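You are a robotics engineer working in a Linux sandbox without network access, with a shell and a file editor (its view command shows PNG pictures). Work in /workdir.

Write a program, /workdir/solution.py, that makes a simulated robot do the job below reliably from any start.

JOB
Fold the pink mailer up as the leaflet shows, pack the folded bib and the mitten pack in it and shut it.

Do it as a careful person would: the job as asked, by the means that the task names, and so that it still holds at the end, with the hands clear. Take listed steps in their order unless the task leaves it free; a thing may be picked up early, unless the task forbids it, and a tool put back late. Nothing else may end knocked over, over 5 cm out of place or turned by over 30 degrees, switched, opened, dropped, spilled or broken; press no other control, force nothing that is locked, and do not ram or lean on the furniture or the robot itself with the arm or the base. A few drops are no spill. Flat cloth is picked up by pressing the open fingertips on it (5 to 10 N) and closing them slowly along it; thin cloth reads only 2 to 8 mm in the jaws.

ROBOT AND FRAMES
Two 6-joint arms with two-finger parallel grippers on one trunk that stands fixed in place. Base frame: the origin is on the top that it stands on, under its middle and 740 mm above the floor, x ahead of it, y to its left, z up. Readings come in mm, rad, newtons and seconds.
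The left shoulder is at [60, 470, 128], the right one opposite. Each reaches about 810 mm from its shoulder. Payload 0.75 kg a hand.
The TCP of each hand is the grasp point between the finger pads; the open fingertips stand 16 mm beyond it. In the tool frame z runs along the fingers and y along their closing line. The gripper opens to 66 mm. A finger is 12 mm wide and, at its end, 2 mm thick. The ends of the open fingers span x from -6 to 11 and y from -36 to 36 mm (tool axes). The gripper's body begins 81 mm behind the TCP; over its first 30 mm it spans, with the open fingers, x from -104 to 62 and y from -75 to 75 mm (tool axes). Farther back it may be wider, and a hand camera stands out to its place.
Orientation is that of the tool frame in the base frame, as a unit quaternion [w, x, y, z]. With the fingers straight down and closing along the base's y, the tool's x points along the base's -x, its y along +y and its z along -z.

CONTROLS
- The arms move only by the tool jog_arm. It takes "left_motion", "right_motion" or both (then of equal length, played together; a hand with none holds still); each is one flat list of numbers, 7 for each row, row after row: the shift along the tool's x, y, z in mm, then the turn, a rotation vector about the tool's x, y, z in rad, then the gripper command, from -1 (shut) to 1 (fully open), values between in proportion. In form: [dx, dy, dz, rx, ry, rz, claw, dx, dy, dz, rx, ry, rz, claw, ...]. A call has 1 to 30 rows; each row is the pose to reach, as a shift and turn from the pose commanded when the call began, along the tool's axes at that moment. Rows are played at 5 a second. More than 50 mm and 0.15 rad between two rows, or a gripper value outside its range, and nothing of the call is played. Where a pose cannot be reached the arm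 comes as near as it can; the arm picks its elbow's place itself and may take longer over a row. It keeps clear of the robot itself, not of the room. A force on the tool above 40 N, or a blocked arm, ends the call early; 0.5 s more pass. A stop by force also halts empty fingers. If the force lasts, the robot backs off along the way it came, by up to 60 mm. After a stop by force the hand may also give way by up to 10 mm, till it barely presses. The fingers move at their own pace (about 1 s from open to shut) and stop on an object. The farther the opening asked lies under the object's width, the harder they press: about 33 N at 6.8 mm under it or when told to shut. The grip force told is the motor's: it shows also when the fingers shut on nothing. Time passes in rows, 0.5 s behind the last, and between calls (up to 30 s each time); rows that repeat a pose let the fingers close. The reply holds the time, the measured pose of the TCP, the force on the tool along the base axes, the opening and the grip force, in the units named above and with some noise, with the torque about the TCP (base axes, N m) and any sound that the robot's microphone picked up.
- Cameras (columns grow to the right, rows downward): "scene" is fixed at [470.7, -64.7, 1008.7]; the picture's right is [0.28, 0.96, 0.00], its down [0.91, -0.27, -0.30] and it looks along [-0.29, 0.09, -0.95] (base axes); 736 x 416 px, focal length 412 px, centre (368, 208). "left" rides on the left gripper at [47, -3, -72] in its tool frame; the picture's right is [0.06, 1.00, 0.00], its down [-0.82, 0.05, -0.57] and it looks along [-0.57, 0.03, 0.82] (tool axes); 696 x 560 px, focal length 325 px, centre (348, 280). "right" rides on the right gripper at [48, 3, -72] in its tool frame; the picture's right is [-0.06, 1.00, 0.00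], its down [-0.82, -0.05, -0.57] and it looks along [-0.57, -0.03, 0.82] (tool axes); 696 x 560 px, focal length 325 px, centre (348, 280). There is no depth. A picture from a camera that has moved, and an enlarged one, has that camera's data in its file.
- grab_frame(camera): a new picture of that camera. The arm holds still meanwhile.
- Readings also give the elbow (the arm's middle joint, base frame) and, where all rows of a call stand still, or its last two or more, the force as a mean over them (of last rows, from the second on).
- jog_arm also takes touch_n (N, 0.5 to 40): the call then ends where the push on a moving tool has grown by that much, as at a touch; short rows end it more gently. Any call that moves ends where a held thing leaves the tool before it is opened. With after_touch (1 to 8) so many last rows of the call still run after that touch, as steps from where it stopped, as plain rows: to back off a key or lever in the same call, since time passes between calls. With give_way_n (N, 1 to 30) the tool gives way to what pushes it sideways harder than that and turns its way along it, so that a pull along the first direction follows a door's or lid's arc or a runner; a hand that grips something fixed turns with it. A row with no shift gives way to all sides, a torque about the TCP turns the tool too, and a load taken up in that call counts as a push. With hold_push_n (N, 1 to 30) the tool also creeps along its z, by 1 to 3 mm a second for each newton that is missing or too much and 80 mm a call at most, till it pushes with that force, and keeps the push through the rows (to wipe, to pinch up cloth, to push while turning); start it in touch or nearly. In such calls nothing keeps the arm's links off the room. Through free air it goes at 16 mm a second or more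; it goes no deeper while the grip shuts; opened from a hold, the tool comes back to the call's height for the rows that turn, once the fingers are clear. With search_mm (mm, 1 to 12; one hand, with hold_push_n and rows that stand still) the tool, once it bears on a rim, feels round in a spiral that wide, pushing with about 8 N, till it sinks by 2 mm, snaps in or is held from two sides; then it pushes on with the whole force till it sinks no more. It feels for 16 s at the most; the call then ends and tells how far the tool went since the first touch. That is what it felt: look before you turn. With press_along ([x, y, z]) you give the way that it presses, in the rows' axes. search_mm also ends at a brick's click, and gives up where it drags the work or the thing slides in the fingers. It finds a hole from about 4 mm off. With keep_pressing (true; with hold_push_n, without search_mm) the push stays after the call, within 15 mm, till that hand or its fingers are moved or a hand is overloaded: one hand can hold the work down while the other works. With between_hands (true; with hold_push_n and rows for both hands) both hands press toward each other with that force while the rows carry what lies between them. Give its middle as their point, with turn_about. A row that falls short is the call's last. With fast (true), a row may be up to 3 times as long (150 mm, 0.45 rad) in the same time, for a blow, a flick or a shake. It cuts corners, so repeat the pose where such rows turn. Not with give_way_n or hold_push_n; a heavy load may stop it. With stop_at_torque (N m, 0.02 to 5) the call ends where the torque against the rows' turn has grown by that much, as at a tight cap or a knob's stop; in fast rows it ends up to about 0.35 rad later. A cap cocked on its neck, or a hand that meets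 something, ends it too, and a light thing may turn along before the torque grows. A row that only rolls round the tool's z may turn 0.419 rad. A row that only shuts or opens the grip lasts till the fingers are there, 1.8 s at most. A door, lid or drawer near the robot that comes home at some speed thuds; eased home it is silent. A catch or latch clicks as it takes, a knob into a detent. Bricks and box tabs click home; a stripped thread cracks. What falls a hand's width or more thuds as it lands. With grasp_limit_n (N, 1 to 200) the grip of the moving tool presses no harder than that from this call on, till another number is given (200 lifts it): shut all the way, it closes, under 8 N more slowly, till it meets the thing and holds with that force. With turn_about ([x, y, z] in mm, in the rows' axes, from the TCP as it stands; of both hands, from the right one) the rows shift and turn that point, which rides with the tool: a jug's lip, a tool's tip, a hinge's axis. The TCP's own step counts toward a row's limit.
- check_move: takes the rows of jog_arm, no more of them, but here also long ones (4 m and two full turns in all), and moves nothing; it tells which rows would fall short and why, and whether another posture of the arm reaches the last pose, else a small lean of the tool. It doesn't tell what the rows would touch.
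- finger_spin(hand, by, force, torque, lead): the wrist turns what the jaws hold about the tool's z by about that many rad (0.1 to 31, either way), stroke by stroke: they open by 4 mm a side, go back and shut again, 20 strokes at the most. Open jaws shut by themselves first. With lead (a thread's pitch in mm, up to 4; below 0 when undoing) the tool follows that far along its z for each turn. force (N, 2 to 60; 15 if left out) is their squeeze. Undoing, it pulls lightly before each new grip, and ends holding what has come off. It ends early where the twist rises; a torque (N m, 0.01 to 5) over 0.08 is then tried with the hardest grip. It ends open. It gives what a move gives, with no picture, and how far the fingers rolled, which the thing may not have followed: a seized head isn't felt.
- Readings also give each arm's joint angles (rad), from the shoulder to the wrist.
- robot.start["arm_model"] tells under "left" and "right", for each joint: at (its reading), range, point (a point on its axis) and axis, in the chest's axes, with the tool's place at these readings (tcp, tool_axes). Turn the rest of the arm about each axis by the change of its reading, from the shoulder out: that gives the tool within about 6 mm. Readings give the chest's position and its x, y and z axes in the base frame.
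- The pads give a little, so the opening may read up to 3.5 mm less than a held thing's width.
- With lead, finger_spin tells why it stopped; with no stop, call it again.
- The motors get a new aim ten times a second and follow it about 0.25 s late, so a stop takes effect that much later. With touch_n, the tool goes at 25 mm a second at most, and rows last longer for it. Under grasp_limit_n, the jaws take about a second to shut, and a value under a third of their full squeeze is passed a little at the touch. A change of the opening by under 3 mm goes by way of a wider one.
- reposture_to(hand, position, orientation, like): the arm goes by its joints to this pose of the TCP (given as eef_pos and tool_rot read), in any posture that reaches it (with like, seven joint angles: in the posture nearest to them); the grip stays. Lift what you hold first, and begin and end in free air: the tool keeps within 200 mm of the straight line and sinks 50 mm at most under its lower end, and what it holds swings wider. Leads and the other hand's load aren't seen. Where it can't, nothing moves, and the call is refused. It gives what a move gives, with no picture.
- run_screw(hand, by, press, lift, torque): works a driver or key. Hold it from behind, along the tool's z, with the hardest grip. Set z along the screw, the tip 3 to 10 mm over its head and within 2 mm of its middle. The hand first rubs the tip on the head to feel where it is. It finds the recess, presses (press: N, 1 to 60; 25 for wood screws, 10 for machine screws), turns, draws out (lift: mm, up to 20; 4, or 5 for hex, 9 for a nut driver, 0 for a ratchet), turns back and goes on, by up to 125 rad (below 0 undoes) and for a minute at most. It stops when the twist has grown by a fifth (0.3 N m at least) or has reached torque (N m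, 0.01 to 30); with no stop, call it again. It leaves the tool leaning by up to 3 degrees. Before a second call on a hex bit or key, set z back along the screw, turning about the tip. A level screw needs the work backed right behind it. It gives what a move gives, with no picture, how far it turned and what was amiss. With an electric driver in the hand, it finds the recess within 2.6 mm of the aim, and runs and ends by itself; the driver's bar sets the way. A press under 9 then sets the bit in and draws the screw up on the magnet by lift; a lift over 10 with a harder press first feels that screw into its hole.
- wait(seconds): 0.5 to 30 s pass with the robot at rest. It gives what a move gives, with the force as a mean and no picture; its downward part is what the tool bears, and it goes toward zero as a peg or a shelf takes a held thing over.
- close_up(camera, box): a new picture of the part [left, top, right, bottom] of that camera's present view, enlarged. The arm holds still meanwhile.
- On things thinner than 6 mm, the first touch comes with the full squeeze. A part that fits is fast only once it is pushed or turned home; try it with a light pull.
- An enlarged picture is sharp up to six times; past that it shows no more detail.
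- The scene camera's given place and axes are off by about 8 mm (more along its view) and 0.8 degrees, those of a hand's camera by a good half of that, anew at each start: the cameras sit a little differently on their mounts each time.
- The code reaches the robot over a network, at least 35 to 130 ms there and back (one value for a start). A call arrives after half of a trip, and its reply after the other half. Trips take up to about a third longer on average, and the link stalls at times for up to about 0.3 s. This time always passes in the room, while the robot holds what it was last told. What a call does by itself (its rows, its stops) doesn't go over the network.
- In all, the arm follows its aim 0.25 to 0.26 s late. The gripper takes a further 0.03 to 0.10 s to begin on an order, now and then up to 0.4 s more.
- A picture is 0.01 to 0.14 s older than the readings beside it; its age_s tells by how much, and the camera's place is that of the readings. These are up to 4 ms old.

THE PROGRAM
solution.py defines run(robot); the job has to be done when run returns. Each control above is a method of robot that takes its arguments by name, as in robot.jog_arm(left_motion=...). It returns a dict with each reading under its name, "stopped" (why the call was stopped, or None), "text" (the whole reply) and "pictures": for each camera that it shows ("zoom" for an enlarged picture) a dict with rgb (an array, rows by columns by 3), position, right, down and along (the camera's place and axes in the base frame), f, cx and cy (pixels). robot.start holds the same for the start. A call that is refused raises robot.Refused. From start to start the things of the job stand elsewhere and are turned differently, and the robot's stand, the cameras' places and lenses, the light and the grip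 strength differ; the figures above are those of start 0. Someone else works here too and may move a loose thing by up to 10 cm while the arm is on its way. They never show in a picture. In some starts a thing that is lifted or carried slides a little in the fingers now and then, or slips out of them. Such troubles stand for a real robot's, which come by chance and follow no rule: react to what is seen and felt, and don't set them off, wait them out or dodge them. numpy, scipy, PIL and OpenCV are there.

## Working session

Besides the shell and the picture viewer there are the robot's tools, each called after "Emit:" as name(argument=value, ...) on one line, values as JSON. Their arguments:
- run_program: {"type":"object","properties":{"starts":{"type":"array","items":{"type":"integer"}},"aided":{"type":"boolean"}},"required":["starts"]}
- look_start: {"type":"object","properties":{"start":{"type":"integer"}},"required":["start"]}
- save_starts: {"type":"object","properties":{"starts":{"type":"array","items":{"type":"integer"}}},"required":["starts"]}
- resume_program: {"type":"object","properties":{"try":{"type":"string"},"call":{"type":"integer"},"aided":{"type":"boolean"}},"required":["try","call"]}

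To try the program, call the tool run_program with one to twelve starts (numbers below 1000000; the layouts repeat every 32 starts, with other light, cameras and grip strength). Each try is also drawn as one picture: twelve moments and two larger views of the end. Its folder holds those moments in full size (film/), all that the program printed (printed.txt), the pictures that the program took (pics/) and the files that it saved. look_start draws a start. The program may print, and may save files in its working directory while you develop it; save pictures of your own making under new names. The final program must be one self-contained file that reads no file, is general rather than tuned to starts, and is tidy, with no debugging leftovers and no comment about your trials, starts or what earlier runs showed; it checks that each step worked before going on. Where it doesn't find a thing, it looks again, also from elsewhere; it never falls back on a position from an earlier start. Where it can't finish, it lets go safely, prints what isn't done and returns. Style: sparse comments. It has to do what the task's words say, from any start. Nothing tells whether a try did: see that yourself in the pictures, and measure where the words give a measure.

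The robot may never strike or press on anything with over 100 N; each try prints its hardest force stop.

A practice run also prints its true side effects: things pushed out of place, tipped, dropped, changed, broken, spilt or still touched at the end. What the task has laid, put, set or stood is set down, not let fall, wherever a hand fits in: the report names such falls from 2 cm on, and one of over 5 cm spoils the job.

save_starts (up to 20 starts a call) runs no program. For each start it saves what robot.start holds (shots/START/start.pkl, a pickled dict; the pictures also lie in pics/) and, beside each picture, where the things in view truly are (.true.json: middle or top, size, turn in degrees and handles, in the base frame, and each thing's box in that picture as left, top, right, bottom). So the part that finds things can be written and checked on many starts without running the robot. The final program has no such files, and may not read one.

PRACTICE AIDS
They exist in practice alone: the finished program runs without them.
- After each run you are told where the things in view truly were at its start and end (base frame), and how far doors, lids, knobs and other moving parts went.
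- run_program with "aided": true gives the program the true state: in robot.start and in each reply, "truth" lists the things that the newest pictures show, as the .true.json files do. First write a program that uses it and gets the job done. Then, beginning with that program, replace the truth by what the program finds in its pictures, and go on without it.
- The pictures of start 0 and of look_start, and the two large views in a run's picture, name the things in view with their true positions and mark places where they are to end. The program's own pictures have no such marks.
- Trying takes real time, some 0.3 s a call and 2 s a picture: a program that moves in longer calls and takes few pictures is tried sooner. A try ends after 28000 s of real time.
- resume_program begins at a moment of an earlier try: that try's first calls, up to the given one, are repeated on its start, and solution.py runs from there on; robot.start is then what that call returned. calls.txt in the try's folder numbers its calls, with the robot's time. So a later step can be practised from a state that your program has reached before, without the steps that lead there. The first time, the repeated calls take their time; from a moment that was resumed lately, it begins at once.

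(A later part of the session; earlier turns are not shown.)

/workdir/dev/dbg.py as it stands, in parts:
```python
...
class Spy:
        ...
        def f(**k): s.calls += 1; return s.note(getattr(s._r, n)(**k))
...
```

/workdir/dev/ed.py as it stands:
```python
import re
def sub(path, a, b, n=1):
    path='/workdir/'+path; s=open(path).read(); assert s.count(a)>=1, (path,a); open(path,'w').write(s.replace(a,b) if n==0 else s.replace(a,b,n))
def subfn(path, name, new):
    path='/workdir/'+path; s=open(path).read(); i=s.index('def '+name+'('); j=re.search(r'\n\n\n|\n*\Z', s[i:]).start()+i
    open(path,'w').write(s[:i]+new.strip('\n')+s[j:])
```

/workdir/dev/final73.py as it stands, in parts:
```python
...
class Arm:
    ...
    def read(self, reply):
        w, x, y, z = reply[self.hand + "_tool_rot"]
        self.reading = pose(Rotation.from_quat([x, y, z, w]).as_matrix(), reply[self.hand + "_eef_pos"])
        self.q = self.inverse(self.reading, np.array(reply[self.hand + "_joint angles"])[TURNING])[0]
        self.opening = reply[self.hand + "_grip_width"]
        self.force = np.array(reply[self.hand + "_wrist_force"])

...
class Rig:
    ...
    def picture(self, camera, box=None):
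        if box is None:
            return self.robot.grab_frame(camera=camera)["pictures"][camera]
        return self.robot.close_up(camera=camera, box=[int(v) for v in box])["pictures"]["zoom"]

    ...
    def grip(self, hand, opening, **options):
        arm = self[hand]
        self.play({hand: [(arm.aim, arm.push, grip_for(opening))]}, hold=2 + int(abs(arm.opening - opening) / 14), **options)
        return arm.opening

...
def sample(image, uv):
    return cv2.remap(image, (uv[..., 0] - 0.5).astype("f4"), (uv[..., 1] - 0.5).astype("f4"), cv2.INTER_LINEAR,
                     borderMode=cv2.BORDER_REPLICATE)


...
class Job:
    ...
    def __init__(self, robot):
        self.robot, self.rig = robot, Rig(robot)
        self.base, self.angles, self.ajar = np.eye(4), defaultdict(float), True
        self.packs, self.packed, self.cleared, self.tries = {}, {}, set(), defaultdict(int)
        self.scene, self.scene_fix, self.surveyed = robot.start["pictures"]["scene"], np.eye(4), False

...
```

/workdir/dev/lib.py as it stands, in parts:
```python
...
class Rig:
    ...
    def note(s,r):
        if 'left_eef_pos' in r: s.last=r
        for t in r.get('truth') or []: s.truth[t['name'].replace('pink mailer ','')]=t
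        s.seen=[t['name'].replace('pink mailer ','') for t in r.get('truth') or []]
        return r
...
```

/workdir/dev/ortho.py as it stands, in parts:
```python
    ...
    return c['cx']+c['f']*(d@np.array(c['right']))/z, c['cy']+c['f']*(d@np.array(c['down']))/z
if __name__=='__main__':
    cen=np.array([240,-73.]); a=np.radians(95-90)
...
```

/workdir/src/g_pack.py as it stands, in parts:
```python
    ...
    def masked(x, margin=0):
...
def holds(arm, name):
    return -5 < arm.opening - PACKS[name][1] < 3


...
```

View /workdir/runs/073_start307/film.png

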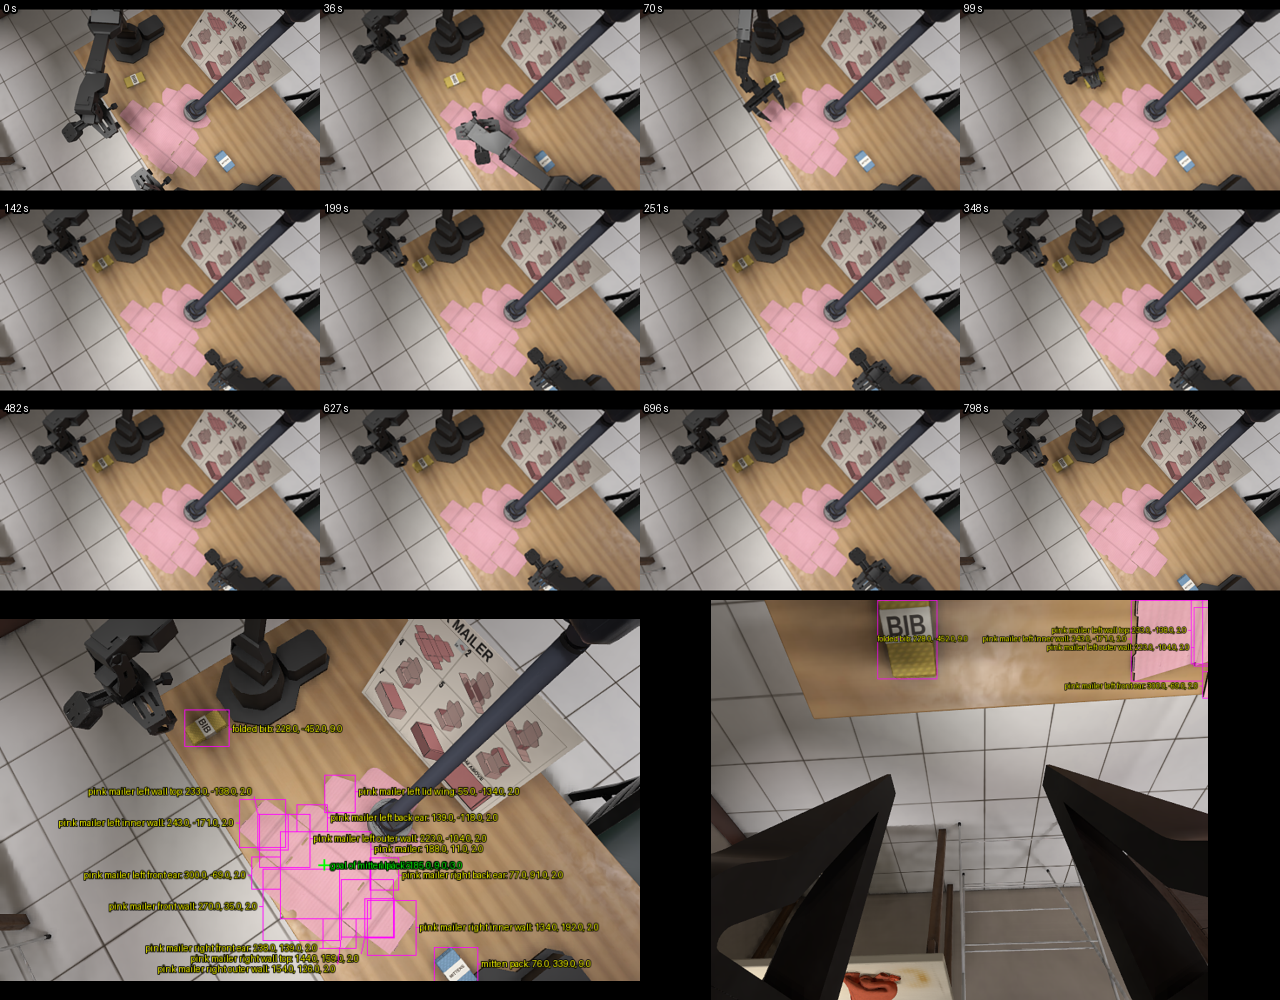

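```bash
cd /workdir; cat src/g_pack.py; ls runs/073_start307/pics | sed -n 1,80p | tr '\n' ' '
```

```text
# ---------------------------------------------------------------- the packs

def pack_colour(picture, camera, name):
    """Per pixel, about 1 for the pack's colour and 0 for wood; and where the view is free."""
    rgb = cv2.GaussianBlur(picture["rgb"].astype("f4"), (0, 0), 0.7) + 8
    a, b = np.log(rgb[..., 0] / rgb[..., 1]), np.log(rgb[..., 2] / rgb[..., 1])
    ground = on_plane(picture, camera, np.argwhere(np.ones_like(a))[:, ::-1], 0).reshape(rgb.shape)
    wood = (abs(ground[..., 0] - 150) < 150) & (abs(ground[..., 1]) < 520) & (b < -0.12) & (a > 0.05)
    a0, b0, light = [np.median(v[wood]) for v in (a, b, rgb.max(2))] if wood.sum() > 500 else (0.24, -0.34, 120)
    colour = (a0 + b0 - a - b) / 0.75 if name == "bib" else (b - a) / 0.7 + 0.15 * (a0 - b0) / 0.7
    return np.clip(colour / (a0 - b0), 0, 1).astype("f4"), (rgb.max(2) > 0.5 * light) | (colour > 0.5 * (a0 - b0))


def find_pack(picture, camera, name, near=(160, 0), reach=600, floor=0):
    """Pose of a pack that lies flat, or None."""
    colour, free = pack_colour(picture, camera, name)
    length, width, height = PACKS[name] / 2
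    offsets = np.arange(-reach - 70, reach + 70, 3.0)
    grid = np.dstack(np.meshgrid(near[0] + offsets, near[1] + offsets, floor + 1.6 * height, indexing="ij"))
    uv = pixels(picture, apply(inv(camera), grid))
    seen = (uv > 0).all(2) & (uv < colour.shape[::-1]).all(2) & (abs(grid[..., 0] - 160) < 360)
    plan = (sample((colour - 0.4) * free, uv) * seen).astype("f4")
    best = (-np.inf,)
    for yaw in range(0, 180, 6):
        u, v = abs(np.mgrid[-23:24, -23:24].transpose(1, 2, 0) * 3 @ rot(Z, yaw)[:2, :2]).transpose(2, 0, 1)
        ends, ring = (u > 17) & (u < length) & (v < width), (u < length + 12) & (v < width + 12)
        template = (ends / ends.sum() - (ring & ~ends) / (ring & ~ends).sum()).astype("f4")
        _, value, _, (j, i) = cv2.minMaxLoc(cv2.matchTemplate(plan, template, cv2.TM_CCORR))
        best = max(best, (value, *grid[i + 23, j + 23, :2], yaw))

    def masked(x, margin=0):
        canvas = np.zeros(colour.shape, "u1")
        for end in (1, -1):
            block = [(u * end, v, floor + w) for u in (0.34 * length - margin, length + margin)
                     for v in (-width - margin, width + margin) for w in (0, 2 * height)]
            corners = pixels(picture, apply(inv(camera) @ flat(*x), block)) - 0.5
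            cv2.fillConvexPoly(canvas, cv2.convexHull(np.round(corners * 8).astype("i4")), 1, shift=3)
        return (canvas > 0) & free

    if best[0] < 0.35 or not masked(best[1:], -4).any():
        return None
    level = np.median(colour[masked(best[1:], -4)])
    x, _ = climb(lambda x: (np.minimum(colour[masked(x)], level) - 0.55 * level).sum(), best[1:], np.diag((3, 3, 4)), 5)
    return pose(p=(0, 0, floor)) @ flat(*x)


def search(job, name):
    """Look for a pack on the table, moving the arms out of the way till it shows."""
    first = HANDS[int(job.packs[name][1, 3] < 0 if name in job.packs else name == "bib")]
    job.packs.pop(name, None)
    for hand in (first, HANDS[first == "left"]):
        for x, y, roll in ((290, 400, 0), (330, 520, 180), (300, 330, 180), (220, 180, 0)):
            travel(job, hand, pose(DOWN @ rot(Z, roll * 0.85 * SIDE[hand]), (x, y * SIDE[hand], 230)), 66)
            for camera in ("scene", hand):
                pack = find_pack(*job.view(camera), name)
                if pack is not None:
                    job.packs[name] = pack
                    return
        park(job, hand)
    raise Failed(f"the {name} was not found")


def choose_grasp(rig, hand, pack, shifts):
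    """Pose of the hand in the pack's axes, clear of the robot and as plain as that allows; or None."""
    outward, options = unit(np.r_[pack[:2, 3] - rig[hand].points[0][:2], 0]), []
    for shift in shifts:
        for lean in (0, 15, -15, 25, -25):
            for turn in (0, 180):
                grasp = pose(rot(Z, turn) @ rot(Y, lean) @ DOWN, (shift, 0, 6.5 + abs(lean) / 14))
                gap = min(fixture_gap(hand_points(pack @ grasp @ back(up), 66)) for up in (0, 80))
                if gap > 6:
                    options.append((min(gap, 14) - abs(lean) / 10 - abs(shift) / 7 - (pack @ grasp)[:3, 0] @ outward, grasp))
    for _, grasp in sorted(options, key=lambda option: -option[0]):
        nearer = pose(p=-7 * outward) @ pack @ grasp
        if rig.allows(hand, nearer @ back(85), nearer @ back(40), nearer):
            return grasp


def draw_out(job, hand, name):
    """Slide a pack that lies too near the robot to be gripped, with the shut fingertips on its top."""
    arm, pack = job.rig[hand], job.packs[name]
    outward = unit(np.r_[pack[:2, 3] - arm.points[0][:2], 0])
    way = 60 * unit(outward + X)
    for x in sorted(range(-30, 31, 15), key=abs):
        for turn in (0, 40, -40):
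            R = leaning(yaw_of(frame(Z, -outward)) + turn, 25)
            T = pose(R, apply(pack, (x, 0, PACKS[name][2])) + 6 * outward)
            above, end = pose(p=60 * Z) @ T, pose(p=way) @ T
            if fixture_gap(hand_points(T, 0)) > 3 and job.rig.allows(hand, above, pose(p=-4 * outward) @ T, end):
                travel(job, hand, above, 0, [T, end])
                job.rig.move(45, **{hand: [T, Step(T, -5 * Z), Step(end, -5 * Z), end, pose(p=50 * Z) @ end]})
                job.packs[name] = pose(p=way) @ pack; note(job.rig, "drawn", hand)
                return
    raise Failed(f"the {name} is out of reach")


def fetch(job, name, shifts=(0,)):
    """Grip a pack, looking at it again on the way down; gives the hand and its pose in the pack's axes."""
    rig = job.rig
    for _ in range(9):
        if name not in job.packs:
            search(job, name)
        pack = job.packs[name]
        hand = HANDS[int(pack[1, 3] < 0)]
        park(job, HANDS[hand == "left"])
        grasp = choose_grasp(rig, hand, pack, shifts)
        if grasp is None:
            draw_out(job, hand, name)
            continue
        travel(job, hand, pack @ grasp @ back(80), 66, [pack @ grasp])
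        for up in (30, 0):
            seen = find_pack(*job.view(hand), name, pack[:2, 3], 130, pack[2, 3])
            note(rig, "seen " + name, hand, np.zeros(1) if seen is None else np.r_[seen[:2, 3], yaw_of(seen)])
            if seen is None:
                del job.packs[name]
                break
            job.packs[name] = seen = seen @ flat(0, 0, 180 * (seen[:, 0] @ pack[:, 0] < 0))
            if np.greater(apart(seen, pack), (14, 0.25)).any():
                break
            rig.move(70, **{hand: [seen @ grasp @ back(up)]})
        else:
            rig.grip(hand, 0); note(rig, "gripped", hand)
            if holds(rig[hand], name):
                del job.packs[name]
                return hand, grasp
            rig.grip(hand, 66)
        rig.move(90, **{hand: [pack @ grasp @ back(80)]})
    raise Failed(f"the {name} could not be gripped")


def holds(arm, name):
    return -5 < arm.opening - PACKS[name][1] < 3


def skim(arm, goal):
    """Poses of a hand just over the table, round its arm's foot."""
    foot, start, turns = np.r_[arm.points[0][:2], 0], arm.target, arm.posture(goal) - arm.aim
    first, last = (complex(*(T[:2, 3] - foot[:2])) for T in (start, goal))
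    way = []
    for t in np.linspace(0, 1, 13):
        radius = max(abs(first) * (1 - t) + abs(last) * t, 178 * (0 < t < 1))
        spot = radius * np.exp(1j * (np.angle(first) + t * np.angle(last / first)))
        way.append(pose(arm.tip_at(arm.aim + t * turns)[:3, :3],
                        foot + (spot.real, spot.imag, start[2, 3] * (1 - t) + goal[2, 3] * t + 10)))
    return way


def carry(job, name, hand, speed, way):
    if not job.rig.move(speed, **{hand: way}) or not holds(job.rig[hand], name):
        raise Failed(f"the {name} slipped or met something")


def set_aside(job, name, hand, grasp):
    """Put a held pack where the folding leaves it alone, and where it is easy to grip."""
    arm = job.rig[hand]
    spot = flat(230, 452 * arm.side, 0) @ flat(0, 0, 180 * (grasp[0, 0] > 0))
    carry(job, name, hand, 90, skim(arm, spot @ grasp))
    carry(job, name, hand, 30, [pose(p=4 * Z) @ spot @ grasp]); note(job.rig, "aside", hand)
    job.rig.grip(hand, 66)
    job.rig.move(90, **{hand: [spot @ grasp @ back(70)]})
    job.packs[name] = spot


def in_tray(job, name, pack):
    length, width, _ = PACKS[name] / 2
    corners = apply(inv(job.base) @ pack, [(u, v, 0) for u in (length, -length) for v in (width, -width)])
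    return (abs(corners[:, :2]) < (50, 75)).all()


def put_in(job, name):
    """Lay a pack into the tray, on what is there; the hand leans forward to keep off the open lid."""
    hand, grasp = fetch(job, name)
    if abs(grasp[0, 2]) > 0.3:
        set_aside(job, name, hand, grasp)
        hand, grasp = fetch(job, name)
    arm, side = job.rig[hand], SIDE[hand]
    turn, floor = flat(0, 0, 90 * side * np.sign(grasp[0, 0])), 2.4 + sum(PACKS[other][2] for other in job.packed)
    spot = np.mean([(-10, 0), *job.packed.values()], axis=0)

    def at(x, y, z, lean=9):
        return job.base @ pose(rot(Y, lean), (x, y, z)) @ turn @ grasp

    low, now = at(*spot, floor + 6), (inv(job.base) @ arm.target)[:3, 3]
    if abs(now[1]) > 150:
        carry(job, name, hand, 110, skim(arm, at(25, 175 * side, 0, 0)))
    over = at(15, 165 * side, 78) if abs(now[1]) > 150 else pose(p=(84 - now[2]) * Z) @ arm.target
    carry(job, name, hand, 90, [over, at(8, spot[1], 78)])
    carry(job, name, hand, 60, [low])
    job.rig.grip(hand, PACKS[name][1] + 6); note(job.rig, "laid", hand)
    job.rig.move(60, **{hand: [low @ back(25)]})
    job.rig.move(90, **{hand: [Step(at(22, 0, 100), grip=1)]})
    check_packed(job, name, hand)


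def check_packed(job, name, camera):
    floor = 2.4 + sum(PACKS[other][2] for other in job.packed)
    pack = find_pack(*job.view(camera), name, job.base[:2, 3], 50, floor); note(job.rig, "in tray", None, [0] if pack is None else np.r_[(inv(job.base) @ pack)[:2, 3], yaw_of(inv(job.base) @ pack)])
    if pack is not None and in_tray(job, name, pack):
        job.packed[name] = (inv(job.base) @ pack)[:2, 3]
000_left.json 000_left.png 000_right.json 000_right.png 000_scene.json 000_scene.png 004_scene.json 004_scene.png 005_zoom.json 005_zoom.png 009_left.json 009_left.png 011_left.json 011_left.png 014_left.json 014_left.png 017_left.json 017_left.png 020_left.json 020_left.png 022_left.json 022_left.png 025_left.json 025_left.png 027_left.json 027_left.png 032_right.json 032_right.png 034_right.json 034_right.png 037_right.json 037_right.png 039_right.json 039_right.png 042_right.json 042_right.png 044_right.json 044_right.png 047_right.json 047_right.png 049_right.json 049_right.png 052_zoom.json 052_zoom.png 055_zoom.json 055_zoom.png 058_scene.json 058_scene.png 060_scene.json 060_scene.png 063_right.json 063_right.png 065_right.json 065_right.png 078_left.json 078_left.png 080_left.json 080_left.png 085_left.json 085_left.png 089_left.json 089_left.png 092_left.json 092_left.png 100_left.json 100_left.png 102_left.json 102_left.png 110_left.json 110_left.png 113_left.json 113_left.png 121_left.json 121_left.png 123_left.json 123_left.png 131_left.json 131_left.png 133_left.json 133_left.png 
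```

```bash
cd /workdir; cat src/c_vision.py; cat dev/mont.py; cat dev/load.py; cat dev/items2.py | head -60
```

```text
# ---------------------------------------------------------------- pictures

CARD = 3.0
# Half of the blank's outline; x runs from the lid to the front wall, y across.
OUTLINE = [
    [(106.3, 0), (107.5, 5.4), (112, 9.4), (117.2, 11), (117.2, 85), (115, 86.5), (113.5, 110), (99.2, 135),
     (61.6, 135), (57.7, 131)],
    [(55.5, 138), (55.5, 152)], [(51.2, 153), (48.3, 219.7), (39.2, 219.7)], [(17.4, 219.7), (0, 219.7)],
    [(0, 219.7), (-17.4, 219.7)], [(-39.2, 219.7), (-48.3, 219.7), (-51.2, 153)], [(-55.5, 152), (-55.5, 138)],
    [(-57.7, 131), (-61.6, 135), (-99.3, 135), (-113.6, 110.5), (-115.2, 86.5)],
    [(-121.6, 86), (-125, 95), (-131, 104), (-140.4, 113.8), (-151, 122.6), (-164.8, 131.5), (-197, 131.7),
     (-216.3, 78.5)],
    [(-223.3, 73), (-257, 72.8), (-266, 71), (-274, 66), (-278, 59.5), (-279.7, 52), (-279.7, 0)]]
SLOTS = [[(x + 11.3 * s, 82.2 - 2.3 * s), (x - 11.3 * s, 82.2 - 2.3 * s)] for x in (-28.4, 28.4) for s in (1, -1)]
FINGER_CORNERS = vec((7.7, -33.6, 17.5), (-2.6, -33.6, 17.3), (7.7, 33.6, 17.5), (-2.6, 33.6, 17.3))


def edge_samples(lines, step=4.0):
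    """Points along both halves of the given lines, with their outward normals."""
    points, normals = [], []
    for line in lines:
        for a, b in zip(vec(*line), vec(*line[1:])):
            length = np.linalg.norm(b - a)
            count = int(length / step) if length > 5 else 0
            for side in (1, -1):
                for k in range(count):
                    x, y = a + (b - a) * (k + 0.5) / count
                    points.append((x, y * side, CARD))
                    normals.append(((b - a)[1] / length, -(b - a)[0] / length * side, 0))
    return vec(*points), vec(*normals)


BLANK_EDGES = edge_samples(OUTLINE + SLOTS)


def camera_pose(picture):
    return pose(orthonormal(np.c_[picture["right"], picture["down"], picture["along"]]), picture["position"])


def pixels(picture, P):
    """Pixels of points given in the camera's axes."""
    return P[..., :2] / np.maximum(P[..., 2:], 1) * picture["f"] + (picture["cx"], picture["cy"])


def on_plane(picture, camera, uv, height):
    uv = np.asarray(uv, float)
    rays = np.c_[(uv - (picture["cx"], picture["cy"])) / picture["f"], np.ones(len(uv))] @ camera[:3, :3].T
    return camera[:3, 3] + rays * ((height - camera[2, 3]) / np.minimum(rays[:, 2], -0.05))[:, None]


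def sample(image, uv):
    return cv2.remap(image, (uv[..., 0] - 0.5).astype("f4"), (uv[..., 1] - 0.5).astype("f4"), cv2.INTER_LINEAR,
                     borderMode=cv2.BORDER_REPLICATE)


def magenta(rgb):
    r, g, b = np.moveaxis(rgb.astype("f4"), 2, 0)
    return r + b - 2 * g


def pinkness(rgb):
    """The share of magenta, with an allowance where the red is overexposed."""
    return magenta(rgb) / (rgb.sum(2) + 40.0) + 0.03 * ((rgb[..., 0] > 247) & (rgb[..., 1] < 230))


def pink_mask(rgb):
    share = pinkness(cv2.GaussianBlur(rgb, (0, 0), 1.0))
    return share > np.clip(0.5 * np.percentile(share, 99.5), 0.055, 0.08)


def find_blank(picture, camera):
    """Rough pose of the flat blank, by trying all turns of its shape on the pink area."""
    scale, half = 4.0, 200
    grid = (np.dstack(np.meshgrid(*[np.arange(-half, half)] * 2, indexing="ij")) * scale)
    ground = np.dstack([grid, np.full(grid.shape[:2], CARD)])
    uv = pixels(picture, apply(inv(camera), ground))
    pink = sample(pink_mask(picture["rgb"]).astype("f4"), uv)
    bright = sample(picture["rgb"].max(2).astype("f4"), uv)
    seen = (uv > 0).all(2) & (uv < picture["rgb"].shape[1::-1]).all(2) & (bright > 0.4 * np.median(bright[pink > 0.5]))
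    score = ((2 * pink - 1) * seen).astype("f4")
    half_outline = vec(*[p for line in OUTLINE for p in line])
    shape = np.r_[half_outline, half_outline[::-1] * (1, -1)]
    best = (-np.inf,)
    for yaw in range(-180, 180, 3):
        template = np.zeros((151, 151), "f4")
        corners = shape @ rot(Z, yaw)[:2, :2].T / scale + 75
        cv2.fillPoly(template, [np.round(corners[:, ::-1]).astype("i4")], 1.0)
        _, value, _, (j, i) = cv2.minMaxLoc(cv2.matchTemplate(score, template, cv2.TM_CCORR))
        best = max(best, (value / template.sum(), (i + 75 - half) * scale, (j + 75 - half) * scale, yaw))
    return flat(*best[1:]), best[0]


def fit_blank(picture, guess):
    """Pose of the flat blank in the camera's axes, the middle of what was seen, and the share of edges found."""
    colour, bright = magenta(picture["rgb"]), picture["rgb"].max(2).astype("f4")
    level, dark, T = np.percentile(colour, 97), 0.33 * np.percentile(bright, 90), guess
    for reach in (40, 30, 22, 15, 10, 7, 5, 4, 3, 3):
        P, N = apply(T, BLANK_EDGES[0]), BLANK_EDGES[1] @ T[:3, :3].T
        uv = pixels(picture, P)
        inside = (P[:, 2] > 30) & (uv > 4).all(1) & (uv < vec(*colour.shape[::-1]) - 4).all(1)
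        if inside.sum() < 30:
            return guess, guess[:3, 3], 0.0
        P, N, uv = P[inside], N[inside], uv[inside]
        n = (pixels(picture, P + 0.1 * np.cross(T[:3, 2], N)) - uv)[:, ::-1] * (1, -1)
        n *= (np.sign(((pixels(picture, P + 0.1 * N) - uv) * n).sum(1)) / np.linalg.norm(n, axis=1))[:, None]
        steps = np.arange(-reach - 1, reach + 1.01, 0.5)
        profile = sample(cv2.GaussianBlur(colour, (0, 0), max(0.8, reach / 12)), uv[:, None] + steps[:, None] * n[:, None])
        fall, steps = profile[:, :-2] - profile[:, 2:], steps[1:-1]
        k = np.clip((fall * np.exp(-0.5 * (steps / reach) ** 2)).argmax(1), 1, len(steps) - 2)
        a, b, c = (fall[np.arange(len(k)), k + d] for d in (-1, 0, 1))
        shift = steps[k] + 0.25 * np.clip((a - c) / np.minimum(a - 2 * b + c, -1e-6), -2, 2)
        beyond = sample(bright, (uv + (shift + 9)[:, None] * n)[:, None])[:, 0]
        good = (b > 0.1 * level / max(1, reach / 10)) & (beyond > dark)
        if good.sum() < 30:
            return guess, guess[:3, 3], 0.0
        P, n, shift = P[good], n[good], shift[good]
        pull = np.c_[n, -(n * P[:, :2]).sum(1) / P[:, 2]] * picture["f"] / P[:, 2:]
        middle, x = P.mean(0), np.zeros(6)
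        J = np.c_[pull, np.cross(P - middle, pull)]
        for _ in range(6):
            rest = shift - J @ x
            spread = max(0.35, 1.5 * np.median(abs(rest)))
            w = 1 / (1 + (rest / spread / 1.5) ** 2) ** 2 / spread ** 2
            x = np.linalg.solve(J.T @ (J * w[:, None]) + np.diag([0.01] * 3 + [300] * 3), J.T @ (w * shift))
        T = pose(expm(x[3:]), middle + x[:3]) @ pose(p=-middle) @ T
    return T, middle, (abs(shift - J @ x) < 1).sum() / inside.sum()


def find_finger_corners(pictures):
    """The two inner corners of each open fingertip, in pixels."""
    stack = np.sort([cv2.GaussianBlur(p["rgb"][..., 0].astype("f4"), (0, 0), 0.7) for p in pictures], axis=0)
    light = stack[-max(1, len(pictures) // 3):].mean(0)
    width = light.shape[1]
    dark = light < 0.5 * (np.median(light[150:280, 300:400]) + np.percentile(light[280:420], 10))
    labels = cv2.connectedComponents(cv2.morphologyEx(dark.astype("u1"), cv2.MORPH_OPEN, np.ones((3, 3))))[1]

    def edge(a, b, outward):
        shares, steps = np.linspace(0, 1, 14), np.arange(-7, 7.01, 0.25)
        for _ in range(2):
            n = unit(b - a)[::-1] * (1, -1)
            n *= np.sign(n @ outward)
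            rise = np.diff(sample(light, (a + shares[:, None] * (b - a))[:, None] + steps[:, None] * n), axis=1)
            rise = np.maximum(rise - 0.5 * rise.max(1, keepdims=True), 1e-9)
            slope, level = np.polyfit(shares, rise @ (steps[1:] - 0.125) / rise.sum(1), 1)
            a, b = a + level * n, b + (level + slope) * n
        return np.cross([*a, 1], [*b, 1])

    corners = []
    for side, columns in ((-1, slice(120, width // 2)), (1, slice(width // 2, width - 120))):
        part = np.zeros_like(labels)
        part[130:340, columns] = labels[130:340, columns]
        points = np.argwhere(part == np.bincount(part[part > 0]).argmax())[:, ::-1] + 0.5
        a = points[(points @ (0.6 * side, 0.8)).argmin()]
        near = points[np.linalg.norm(points - a, axis=1) < 60]
        b = near[(near @ (0.99 * side, -0.13)).argmin()]
        end = edge(a + 0.2 * (b - a), a + 0.8 * (b - a), (-side, 0))
        for flank in (edge(a + (12 * side, 2), a + (45 * side, 11), (0, -1)),
                      edge(b + (3 * side, 7), b + (18 * side, 42), (-side, 0))):
            crossing = np.cross(end, flank)
            corners.append(crossing[:2] / crossing[2])
    return vec(*corners)
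import sys,glob
from PIL import Image,ImageDraw
# usage: mont.py cols scale files...
cols=int(sys.argv[1]); sc=float(sys.argv[2]); fs=sys.argv[3:]
ims=[Image.open(f).convert('RGB') for f in fs]
ims=[i.resize((int(i.width*sc),int(i.height*sc)),Image.LANCZOS) for i in ims]
w=max(i.width for i in ims); rows=[ims[i:i+cols] for i in range(0,len(ims),cols)]
W=Image.new('RGB',(w*cols,sum(max(i.height for i in r) for r in rows))); d=ImageDraw.Draw(W); y=0;k=0
for r in rows:
    for j,i in enumerate(r):
        W.paste(i,(j*w,y)); d.text((j*w+3,y+2),fs[k].split('/')[-1][:-4],fill=(255,255,0)); k+=1
    y+=max(i.height for i in r)
W.save('/tmp/a.png')
import glob,pickle,sys,time
sys.path.insert(0,'/workdir/dev')
exec(''.join(open(f).read() for f in sorted(glob.glob('/workdir/src/[a-y]_*.py'))))
from lk import sheet
np.set_printoptions(precision=2,suppress=True,linewidth=200)
def note(*a): pass
import json,pickle,numpy as np,time,glob
g={}; exec(''.join(open(f).read() for f in sorted(glob.glob('src/[a-y]_*.py'))),g); globals().update(g)
for s in range(32):
    d=pickle.load(open(f'shots/{s}/start.pkl','rb')); T={}
    for cam in ('scene','left','right'):
        T.update({t['name']:t for t in json.load(open(f'shots/{s}/pics/000_{cam}.true.json'))['things']})
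    o=f'{s}'
    for cam in ('scene','left','right'):
        p=d['pictures'][cam]
        for n,tn in(('bib','folded bib'),('mitten pack','mitten pack')):
            t0=time.time(); P=find_pack(p,camera_pose(p),n)
            if P is not None:
                o+=f' | {cam[0]}{n[0]} '+(f"{P[0,3]-T[tn]['centre'][0]:.0f},{P[1,3]-T[tn]['centre'][1]:.0f},{(yaw_of(P)-T[tn]['yaw']+90)%180-90:.0f}" if tn in T else f'?{P[:2,3].round()}')
    print(o)
print(time.time()-t0)
```

```bash
cd /workdir; P=runs/073_start307/pics; python3 dev/mont.py 3 0.6 $P/078_left.png $P/080_left.png $P/085_left.png $P/089_left.png $P/092_left.png $P/100_left.png; ls runs/073_start307/ | head -30; cat $P/085_left.json | head -c 600; df -h /workdir | tail -1
```

```text
calls.txt
film
film.png
log.txt
pics
printed.txt
see044.pkl
see135.pkl
see218.pkl
see301.pkl
see384.pkl
see467.pkl
see550.pkl
solution.py
state000.pkl
state044.pkl
state135.pkl
state218.pkl
state301.pkl
state384.pkl
state467.pkl
state550.pkl
{"position": [67.8, 310.2, 178.0], "right": [0.9944, 0.1051, 0.0102], "down": [0.0821, -0.8307, 0.5508], "along": [0.0663, -0.5468, -0.8346], "f": 325.3, "cx": 348.0, "cy": 280.0, "age_s": 0.048}/dev/vda        252G  5.3G   76G   7% /
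```

View /tmp/a.png

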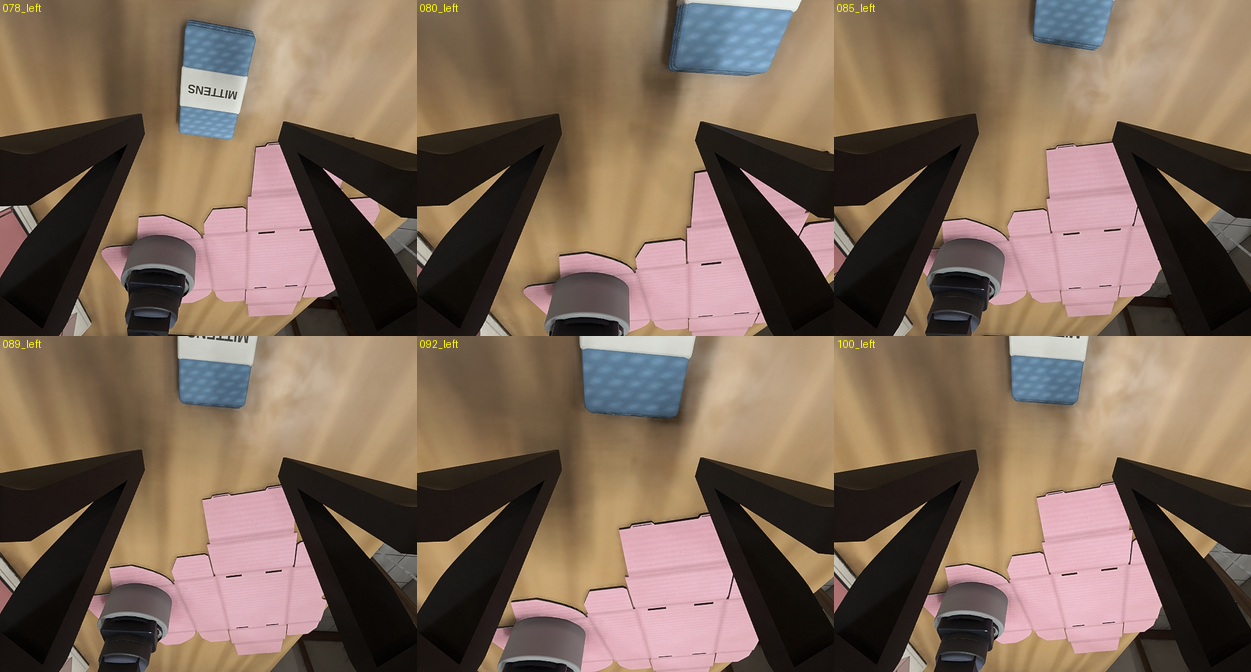

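```bash
cd /workdir; sed -n 55,70p runs/073_start307/calls.txt | cut -c1-150; grep -n "in tray\|seen" runs/073_start303/log.txt | cut -c1-110; nproc
```

```text
55 101.7 s jog_arm
56 105.1 s jog_arm
57 106.1 s jog_arm
58 107.7 s jog_arm
59 109.2 s jog_arm
60 111.8 s jog_arm
61 111.9 s check_move
62 115.9 s jog_arm
63 115.9 s grab_frame
64 117.6 s jog_arm
65 117.7 s grab_frame
66 119.2 s jog_arm
67 119.3 s check_move
68 121.0 s jog_arm
69 121.1 s grab_frame
70 122.2 s jog_arm
6:#55 seen bib r -252,-267,85 e 0,0,0 P 0,0,0 F3/1 102.1,-303.0,120.0 | 
7:#57 seen bib r -250,-276,37 e 0,0,1 P 0,0,0 F3/2 101.9,-302.2,119.8 | 
10:#67 seen mitten pack l 223,148,86 e 2,0,0 P 0,0,0 F3/3 289.8,311.4,169.0 | fol:229,-453,9,-180,t0
11:#69 seen mitten pack l 225,148,36 e 0,1,1 P 0,0,0 F2/3 290.1,310.1,169.0 | 
87:#310 seen bib r -38,-453,86 e 1,-1,1 P 0,0,0 F4/3 231.4,-453.4,0.5 | 
88:#312 seen bib r -37,-455,36 e 1,-1,2 P 0,0,0 F4/3 231.9,-454.0,0.0 | 
91:#321 in tray -9.3,1.1,90.4 | fol:205,-1,12,-82,t0 B213,1,2 8° lid=-2
94:#326 seen mitten pack l 75,443,87 e 0,0,1 P 0,0,0 F5/5 229.1,452.2,-1.0 | 
95:#328 seen mitten pack l 74,444,36 e 0,0,1 P 0,0,0 F2/5 229.5,452.2,-1.0 | 
98:#337 in tray -11.5,0.0,91.4 | 
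2
```

```bash
cd /workdir; python3 - <<'P'
import sys; sys.path.insert(0,'dev')
from ed import sub
p='src/g_pack.py'
sub(p,'''    plan = (sample((colour - 0.4) * free, uv) * seen).astype("f4")
''','''    plan = np.dstack([sample((layer * free).astype("f4"), uv) * seen for layer in (colour - 0.4, colour < 0.2)])
''')
sub(p,'''        template = (ends / ends.sum() - (ring & ~ends) / (ring & ~ends).sum()).astype("f4")
''','''        # An end may be out of sight, but not on bare ground.
        template = np.dstack([ends / ends.sum() - (ring & ~ends) / (ring & ~ends).sum(), ends / -2 / ends.sum()]).astype("f4")
''')
sub(p,'''            rig.grip(hand, 0); note(rig, "gripped", hand)
            if holds(rig[hand], name):
                del job.packs[name]
                return hand, grasp
''','''            rig.grip(hand, 0); note(rig, "gripped", hand)
            del job.packs[name]
            if holds(rig[hand], name):
                return hand, grasp
''')
P
cat > dev/items3.py <<'P'
import json,pickle,numpy as np,time,glob,re,sys,os,cv2
def mod(d):
    s=''.join(open(f).read() for f in sorted(glob.glob(d+'/[a-y]_*.py'))).replace("    def masked(x, margin=0):","    SC[0]=best[0]\n    def masked(x, margin=0):")
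    g={'SC':[0]}; exec(s,g); return g
old,new=mod('dev/bak73'),mod('src')
def pics(run):
    calls=[int(l.split()[0]) for l in open(run+'/calls.txt') if 'grab_frame' in l or 'close_up' in l]
    fs=sorted(f for f in glob.glob(run+'/pics/*.png') if '/000_' not in f)
    return dict(zip(calls,fs)),len(calls),len(fs)
def load(run,f):
    p=json.load(open(f[:-3]+'json')); p['rgb']=cv2.imread(f)[...,::-1].copy()
    st=pickle.load(open(sorted(glob.glob(run+'/state*.pkl'))[1],'rb')); cam=new['camera_pose'](p)
    h=f[:-4].split('_')[-1]
    if h in st['arms']:
        a=st['arms'][h]; cam=a['foot']@cam@a['mount']
    else: cam=st['more']['scene_fix']@cam
    return p,cam
def both(p,cam,*a):
    o=''
    for g in (old,new):
        P=g['find_pack'](p,cam,*a); o+=f" {g['SC'][0]:.2f}"+('(-)' if P is None else f"({P[0,3]:.0f},{P[1,3]:.0f})")
    return o
if __name__=='__main__':
  for run in sorted(glob.glob('runs/073_*')):
    M,a,b=pics(run); print(run,a,b); n=0
    for l in open(run+'/log.txt'):
        m=re.match(r'#(\d+) seen (bib|mitten pack) .* F\S+ (-?[\d.]+),(-?[\d.]+)',l); t=re.match(r'#(\d+) in tray',l)
        if m and int(m[1])<(100 if '307' in run else 999) and int(m[1]) in M:
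            print('  ',m[2][0],both(*load(run,M[int(m[1])]),m[2],(float(m[3]),float(m[4])),130),end='')
        if t and int(t[1]) in M:
            print('\n   tray',both(*load(run,M[int(t[1])]),('bib','mitten pack')[n],(215,0),50,2.4+18*n)); n+=1
P
python3 dev/items3.py 2>&1 | cut -c1-260
```

```text
runs/073_start303 64 64
   b  0.81(106,-304) 0.77(106,-304)   b  0.78(105,-302) 0.75(105,-302)   m  0.78(276,299) 0.74(276,299)   m  0.78(279,302) 0.73(279,302)   b  0.65(231,-456) 0.64(231,-456)   b  0.62(232,-456) 0.62(232,-456)
   tray  0.57(207,1) 0.53(207,1)
   m  0.77(222,434) 0.72(222,434)   m  0.75(223,439) 0.69(223,439)
   tray  0.77(185,-4) 0.76(185,-4)
runs/073_start304 63 63
   b  0.68(251,-383) 0.65(251,-383)   b  0.65(252,-381) 0.62(252,-381)   m  0.72(300,240) 0.66(300,240)   m  0.73(301,242) 0.67(301,242)   b  0.60(228,-458) 0.58(228,-458)   b  0.55(229,-457) 0.53(229,-457)
   tray  0.53(209,-8) 0.47(209,-8)
   m  0.66(231,443) 0.60(231,443)   m  0.66(230,446) 0.61(230,446)
   tray  0.60(195,-9) 0.57(195,-9)
runs/073_start305 64 64
   b  0.87(209,-385) 0.84(209,-385)   b  0.86(209,-384) 0.83(209,-384)   m  0.83(94,299) 0.80(94,299)   m  0.81(94,301) 0.77(94,301)   b  0.80(235,-453) 0.78(235,-453)   b  0.75(235,-452) 0.73(235,-452)
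   tray  0.65(204,3) 0.61(204,3)
   m  0.81(237,456) 0.78(237,456)   m  0.81(236,456) 0.77(236,456)
   tray  0.81(210,-1) 0.78(210,-1)
runs/073_start306 64 64
   b  0.88(126,-290) 0.87(126,-290)   b  0.83(130,-290) 0.81(130,-290)   m  0.78(254,416) 0.76(254,416)   m  0.82(255,416) 0.80(255,416)   b  0.84(223,-442) 0.83(223,-442)   b  0.83(225,-444) 0.82(225,-444)
   tray  0.82(190,5) 0.82(190,5)
   m  0.78(233,456) 0.77(233,456)   m  0.78(232,455) 0.76(232,455)
   tray  0.78(209,4) 0.77(209,4)
runs/073_start307 137 137
   b  0.88(162,-296) 0.87(162,-296)   b  0.86(158,-294) 0.85(158,-294)   m  0.82(31,260) 0.77(31,260)   m  0.47(75,265) 0.40(75,322)   m  0.41(86,289) 0.38(86,346)   m  0.48(84,291) 0.46(84,348)   m  0.44(84,288) 0.42(85,345)   m  0.46(85,290) 0.43(85,347)   m
   b  0.86(279,-395) 0.85(279,-395)   b  0.82(278,-396) 0.80(278,-396)   m  0.80(254,273) 0.76(254,273)   m  0.78(251,273) 0.72(251,273)   b  0.81(236,-450) 0.80(236,-450)   b  0.76(236,-451) 0.76(236,-451)
   tray  0.67(204,10) 0.63(204,10)
   m  0.78(232,463) 0.75(232,463)   m  0.78(231,461) 0.73(231,461)
   tray  0.72(216,4) 0.67(216,4)
runs/073_start313 65 65
   b  0.73(118,-293) 0.66(118,-293)   b  0.60(119,-293) 0.55(119,-293)   m  0.81(283,385) 0.78(283,385)   m  0.82(283,387) 0.79(283,387)   b  0.59(220,-452) 0.54(220,-452)   b  0.56(221,-452) 0.51(221,-452)
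   tray  0.46(199,-6) 0.40(199,-6)
   m  0.80(230,442) 0.77(230,442)   m  0.80(230,444) 0.78(230,444)
   tray  0.78(194,-3) 0.77(194,-3)
runs/073_start314 64 64
   b  0.83(152,-319) 0.79(152,-319)   b  0.82(152,-319) 0.81(152,-319)   m  0.47(295,344) 0.41(295,344)   m  0.47(297,342) 0.40(297,342)   b  0.70(234,-455) 0.69(234,-455)   b  0.65(235,-454) 0.64(235,-454)
   tray  0.57(211,-4) 0.54(211,-4)
   m  0.44(227,446) 0.37(227,446)   m  0.44(228,449) 0.36(228,449)
   tray  0.45(201,-3) 0.42(201,-3)
runs/073_start316 67 67
   b  0.82(183,-327) 0.80(183,-327)   b  0.79(187,-332) 0.76(187,-332)   m  0.84(126,310) 0.81(126,310)   m  0.54(188,308) 0.46(188,308)   m  0.48(196,371) 0.47(196,371)   m  0.76(193,372) 0.73(193,372)   m  0.72(193,373) 0.71(193,373)   b  0.74(222,-429) 0.72
   tray  0.67(180,5) 0.65(180,5)
   m  0.83(238,455) 0.81(238,455)   m  0.85(238,455) 0.82(238,455)
   tray  0.78(209,-1) 0.76(209,-1)
runs/073_start317 64 64
   b  0.85(144,-325) 0.83(144,-325)   b  0.82(141,-322) 0.79(141,-322)   m  0.58(231,304) 0.54(231,304)   m  0.56(229,302) 0.52(229,302)   b  0.54(223,-464) 0.52(223,-464)   b  0.51(224,-461) 0.49(224,-461)
   tray  0.54(214,-15) 0.48(214,-15)
   m  0.49(232,469) 0.47(232,469)   m  0.52(232,465) 0.49(232,465)
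   tray  0.44(220,7) 0.38(220,7)
runs/073_start318 64 64
   b  0.79(149,-291) 0.74(149,-291)   b  0.70(150,-291) 0.65(150,-291)   m  0.86(170,305) 0.83(170,305)   m  0.89(172,310) 0.87(172,310)   b  0.69(227,-452) 0.67(227,-452)   b  0.67(228,-453) 0.65(228,-453)
   tray  0.52(199,2) 0.47(199,2)
   m  0.79(242,434) 0.76(242,434)   m  0.79(240,438) 0.77(240,438)
   tray  0.73(188,-17) 0.71(188,-17)
runs/073_start319 64 64
   b  0.81(60,-257) 0.79(60,-257)   b  0.77(58,-256) 0.74(58,-256)   m  0.84(198,371) 0.81(198,371)   m  0.83(198,370) 0.81(198,370)   b  0.66(224,-463) 0.66(224,-463)   b  0.66(225,-460) 0.64(225,-460)
   tray  0.53(211,-10) 0.46(211,-10)
   m  0.84(231,458) 0.81(231,458)   m  0.85(231,457) 0.81(231,457)
   tray  0.74(207,2) 0.72(207,2)
```

```bash
cd /workdir; cat > dev/items4.py <<'P'
import sys; sys.path.insert(0,'dev')
from items3 import *
tiles=[]
for run,name,which in (('314','mitten pack',2),('317','mitten pack',2),('317','bib',2),('313','bib',2),('304','mitten pack',2)):
    run='runs/073_start'+run; M,_,_=pics(run)
    L=[int(l[1:].split()[0]) for l in open(run+'/log.txt') if 'seen '+name in l]
    T=[int(l[1:].split()[0]) for l in open(run+'/log.txt') if 'in tray' in l]
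    row=[]
    for c in (L[which],T[name!='bib']):
        p,cam=load(run,M[c]); col,free=new['pack_colour'](p,cam,name)
        v=np.dstack([col*255,col*255,col*255*free+120*~free]).astype('u1')
        row+=[cv2.resize(p['rgb'],None,fx=.45,fy=.45),cv2.resize(v,None,fx=.45,fy=.45)]
    tiles.append(np.hstack(row)[:190])
cv2.imwrite('/tmp/a.png',np.vstack(tiles)[...,::-1])
P
python3 dev/items4.py
```

```text
(no output)
```

View /tmp/a.png

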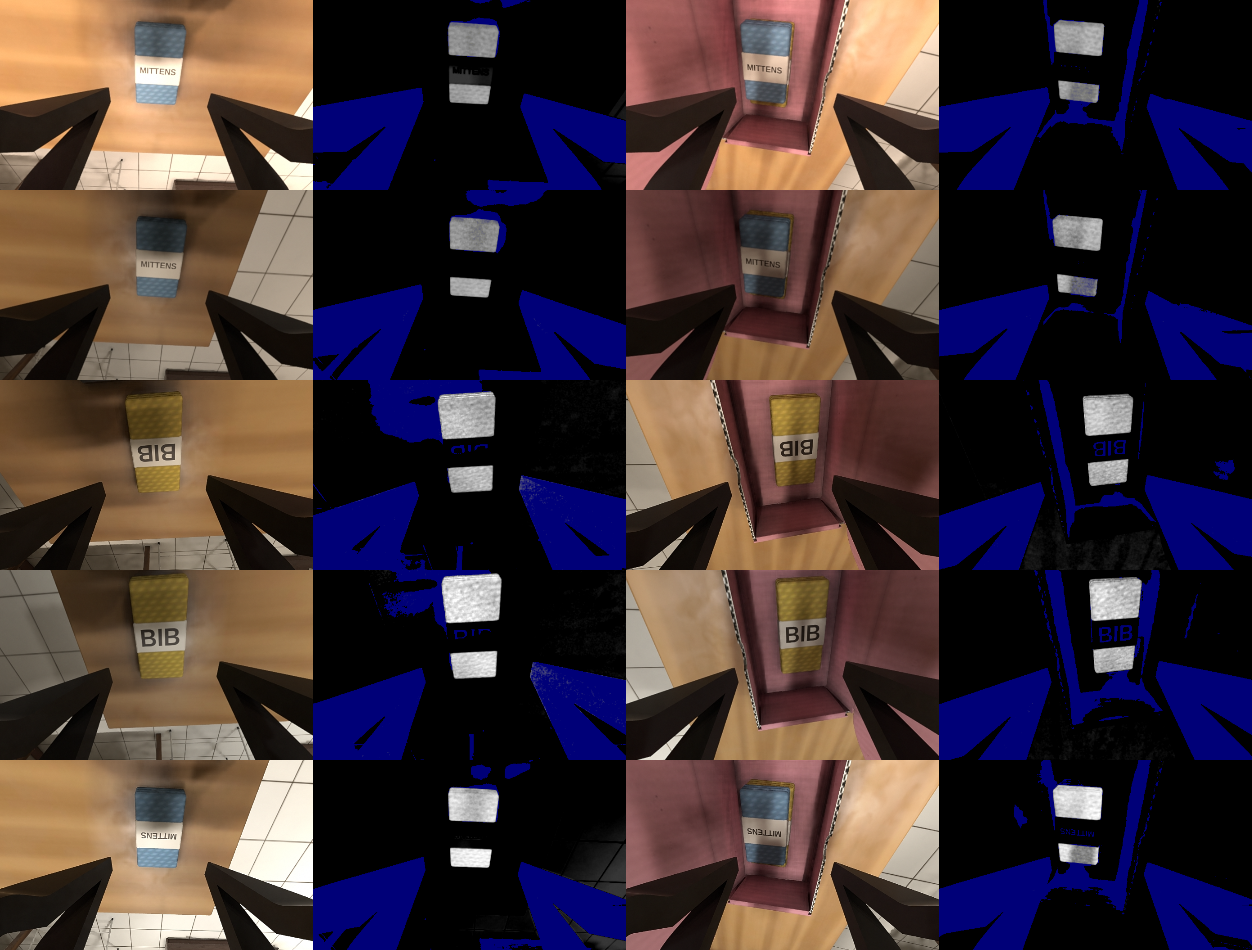

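Emit:
save_starts(starts=[340,341,342,343,344,345,346,347,348,349,350,351,352,353,354,355,356,357,358,359])

```text
shots/340: start.pkl, pics/000_scene.true.json, pics/000_right.true.json, pics/000_left.true.json
shots/341: start.pkl, pics/000_scene.true.json, pics/000_right.true.json, pics/000_left.true.json
shots/342: start.pkl, pics/000_scene.true.json, pics/000_right.true.json, pics/000_left.true.json
shots/343: start.pkl, pics/000_scene.true.json, pics/000_right.true.json, pics/000_left.true.json
shots/344: start.pkl, pics/000_scene.true.json, pics/000_right.true.json, pics/000_left.true.json
shots/345: start.pkl, pics/000_scene.true.json, pics/000_right.true.json, pics/000_left.true.json
shots/346: start.pkl, pics/000_scene.true.json, pics/000_right.true.json, pics/000_left.true.json
shots/347: start.pkl, pics/000_scene.true.json, pics/000_right.true.json, pics/000_left.true.json
shots/348: start.pkl, pics/000_scene.true.json, pics/000_right.true.json, pics/000_left.true.json
shots/349: start.pkl, pics/000_scene.true.json, pics/000_right.true.json, pics/000_left.true.json
shots/350: start.pkl, pics/000_scene.true.json, pics/000_right.true.json, pics/000_left.true.json
shots/351: start.pkl, pics/000_scene.true.json, pics/000_right.true.json, pics/000_left.true.json
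shots/352: start.pkl, pics/000_scene.true.json, pics/000_right.true.json, pics/000_left.true.json
shots/353: start.pkl, pics/000_scene.true.json, pics/000_right.true.json, pics/000_left.true.json
shots/354: start.pkl, pics/000_scene.true.json, pics/000_right.true.json, pics/000_left.true.json
shots/355: start.pkl, pics/000_scene.true.json, pics/000_right.true.json, pics/000_left.true.json
shots/356: start.pkl, pics/000_scene.true.json, pics/000_right.true.json, pics/000_left.true.json
shots/357: start.pkl, pics/000_scene.true.json, pics/000_right.true.json, pics/000_left.true.json
shots/358: start.pkl, pics/000_scene.true.json, pics/000_right.true.json, pics/000_left.true.json
shots/359: start.pkl, pics/000_scene.true.json, pics/000_right.true.json, pics/000_left.true.json
```

```bash
cd /workdir; ls shots | tr '\n' ' '; for r in runs/06[68]* runs/072*; do echo -n "$(ls $r/pics 2>/dev/null | wc -l) "; done
```

```text
0 1 10 11 12 13 14 15 16 17 18 19 2 20 21 22 23 24 25 26 27 28 29 3 30 31 340 341 342 343 344 345 346 347 348 349 350 351 352 353 354 355 356 357 358 359 4 5 6 7 8 9 0 0 0 0 0 0 0 0 0 0 0 0 0 0 0 0 0 0 0 0 0 0 0 0 0 0 0 0 0 0 0 0 0 0 0 0 
```

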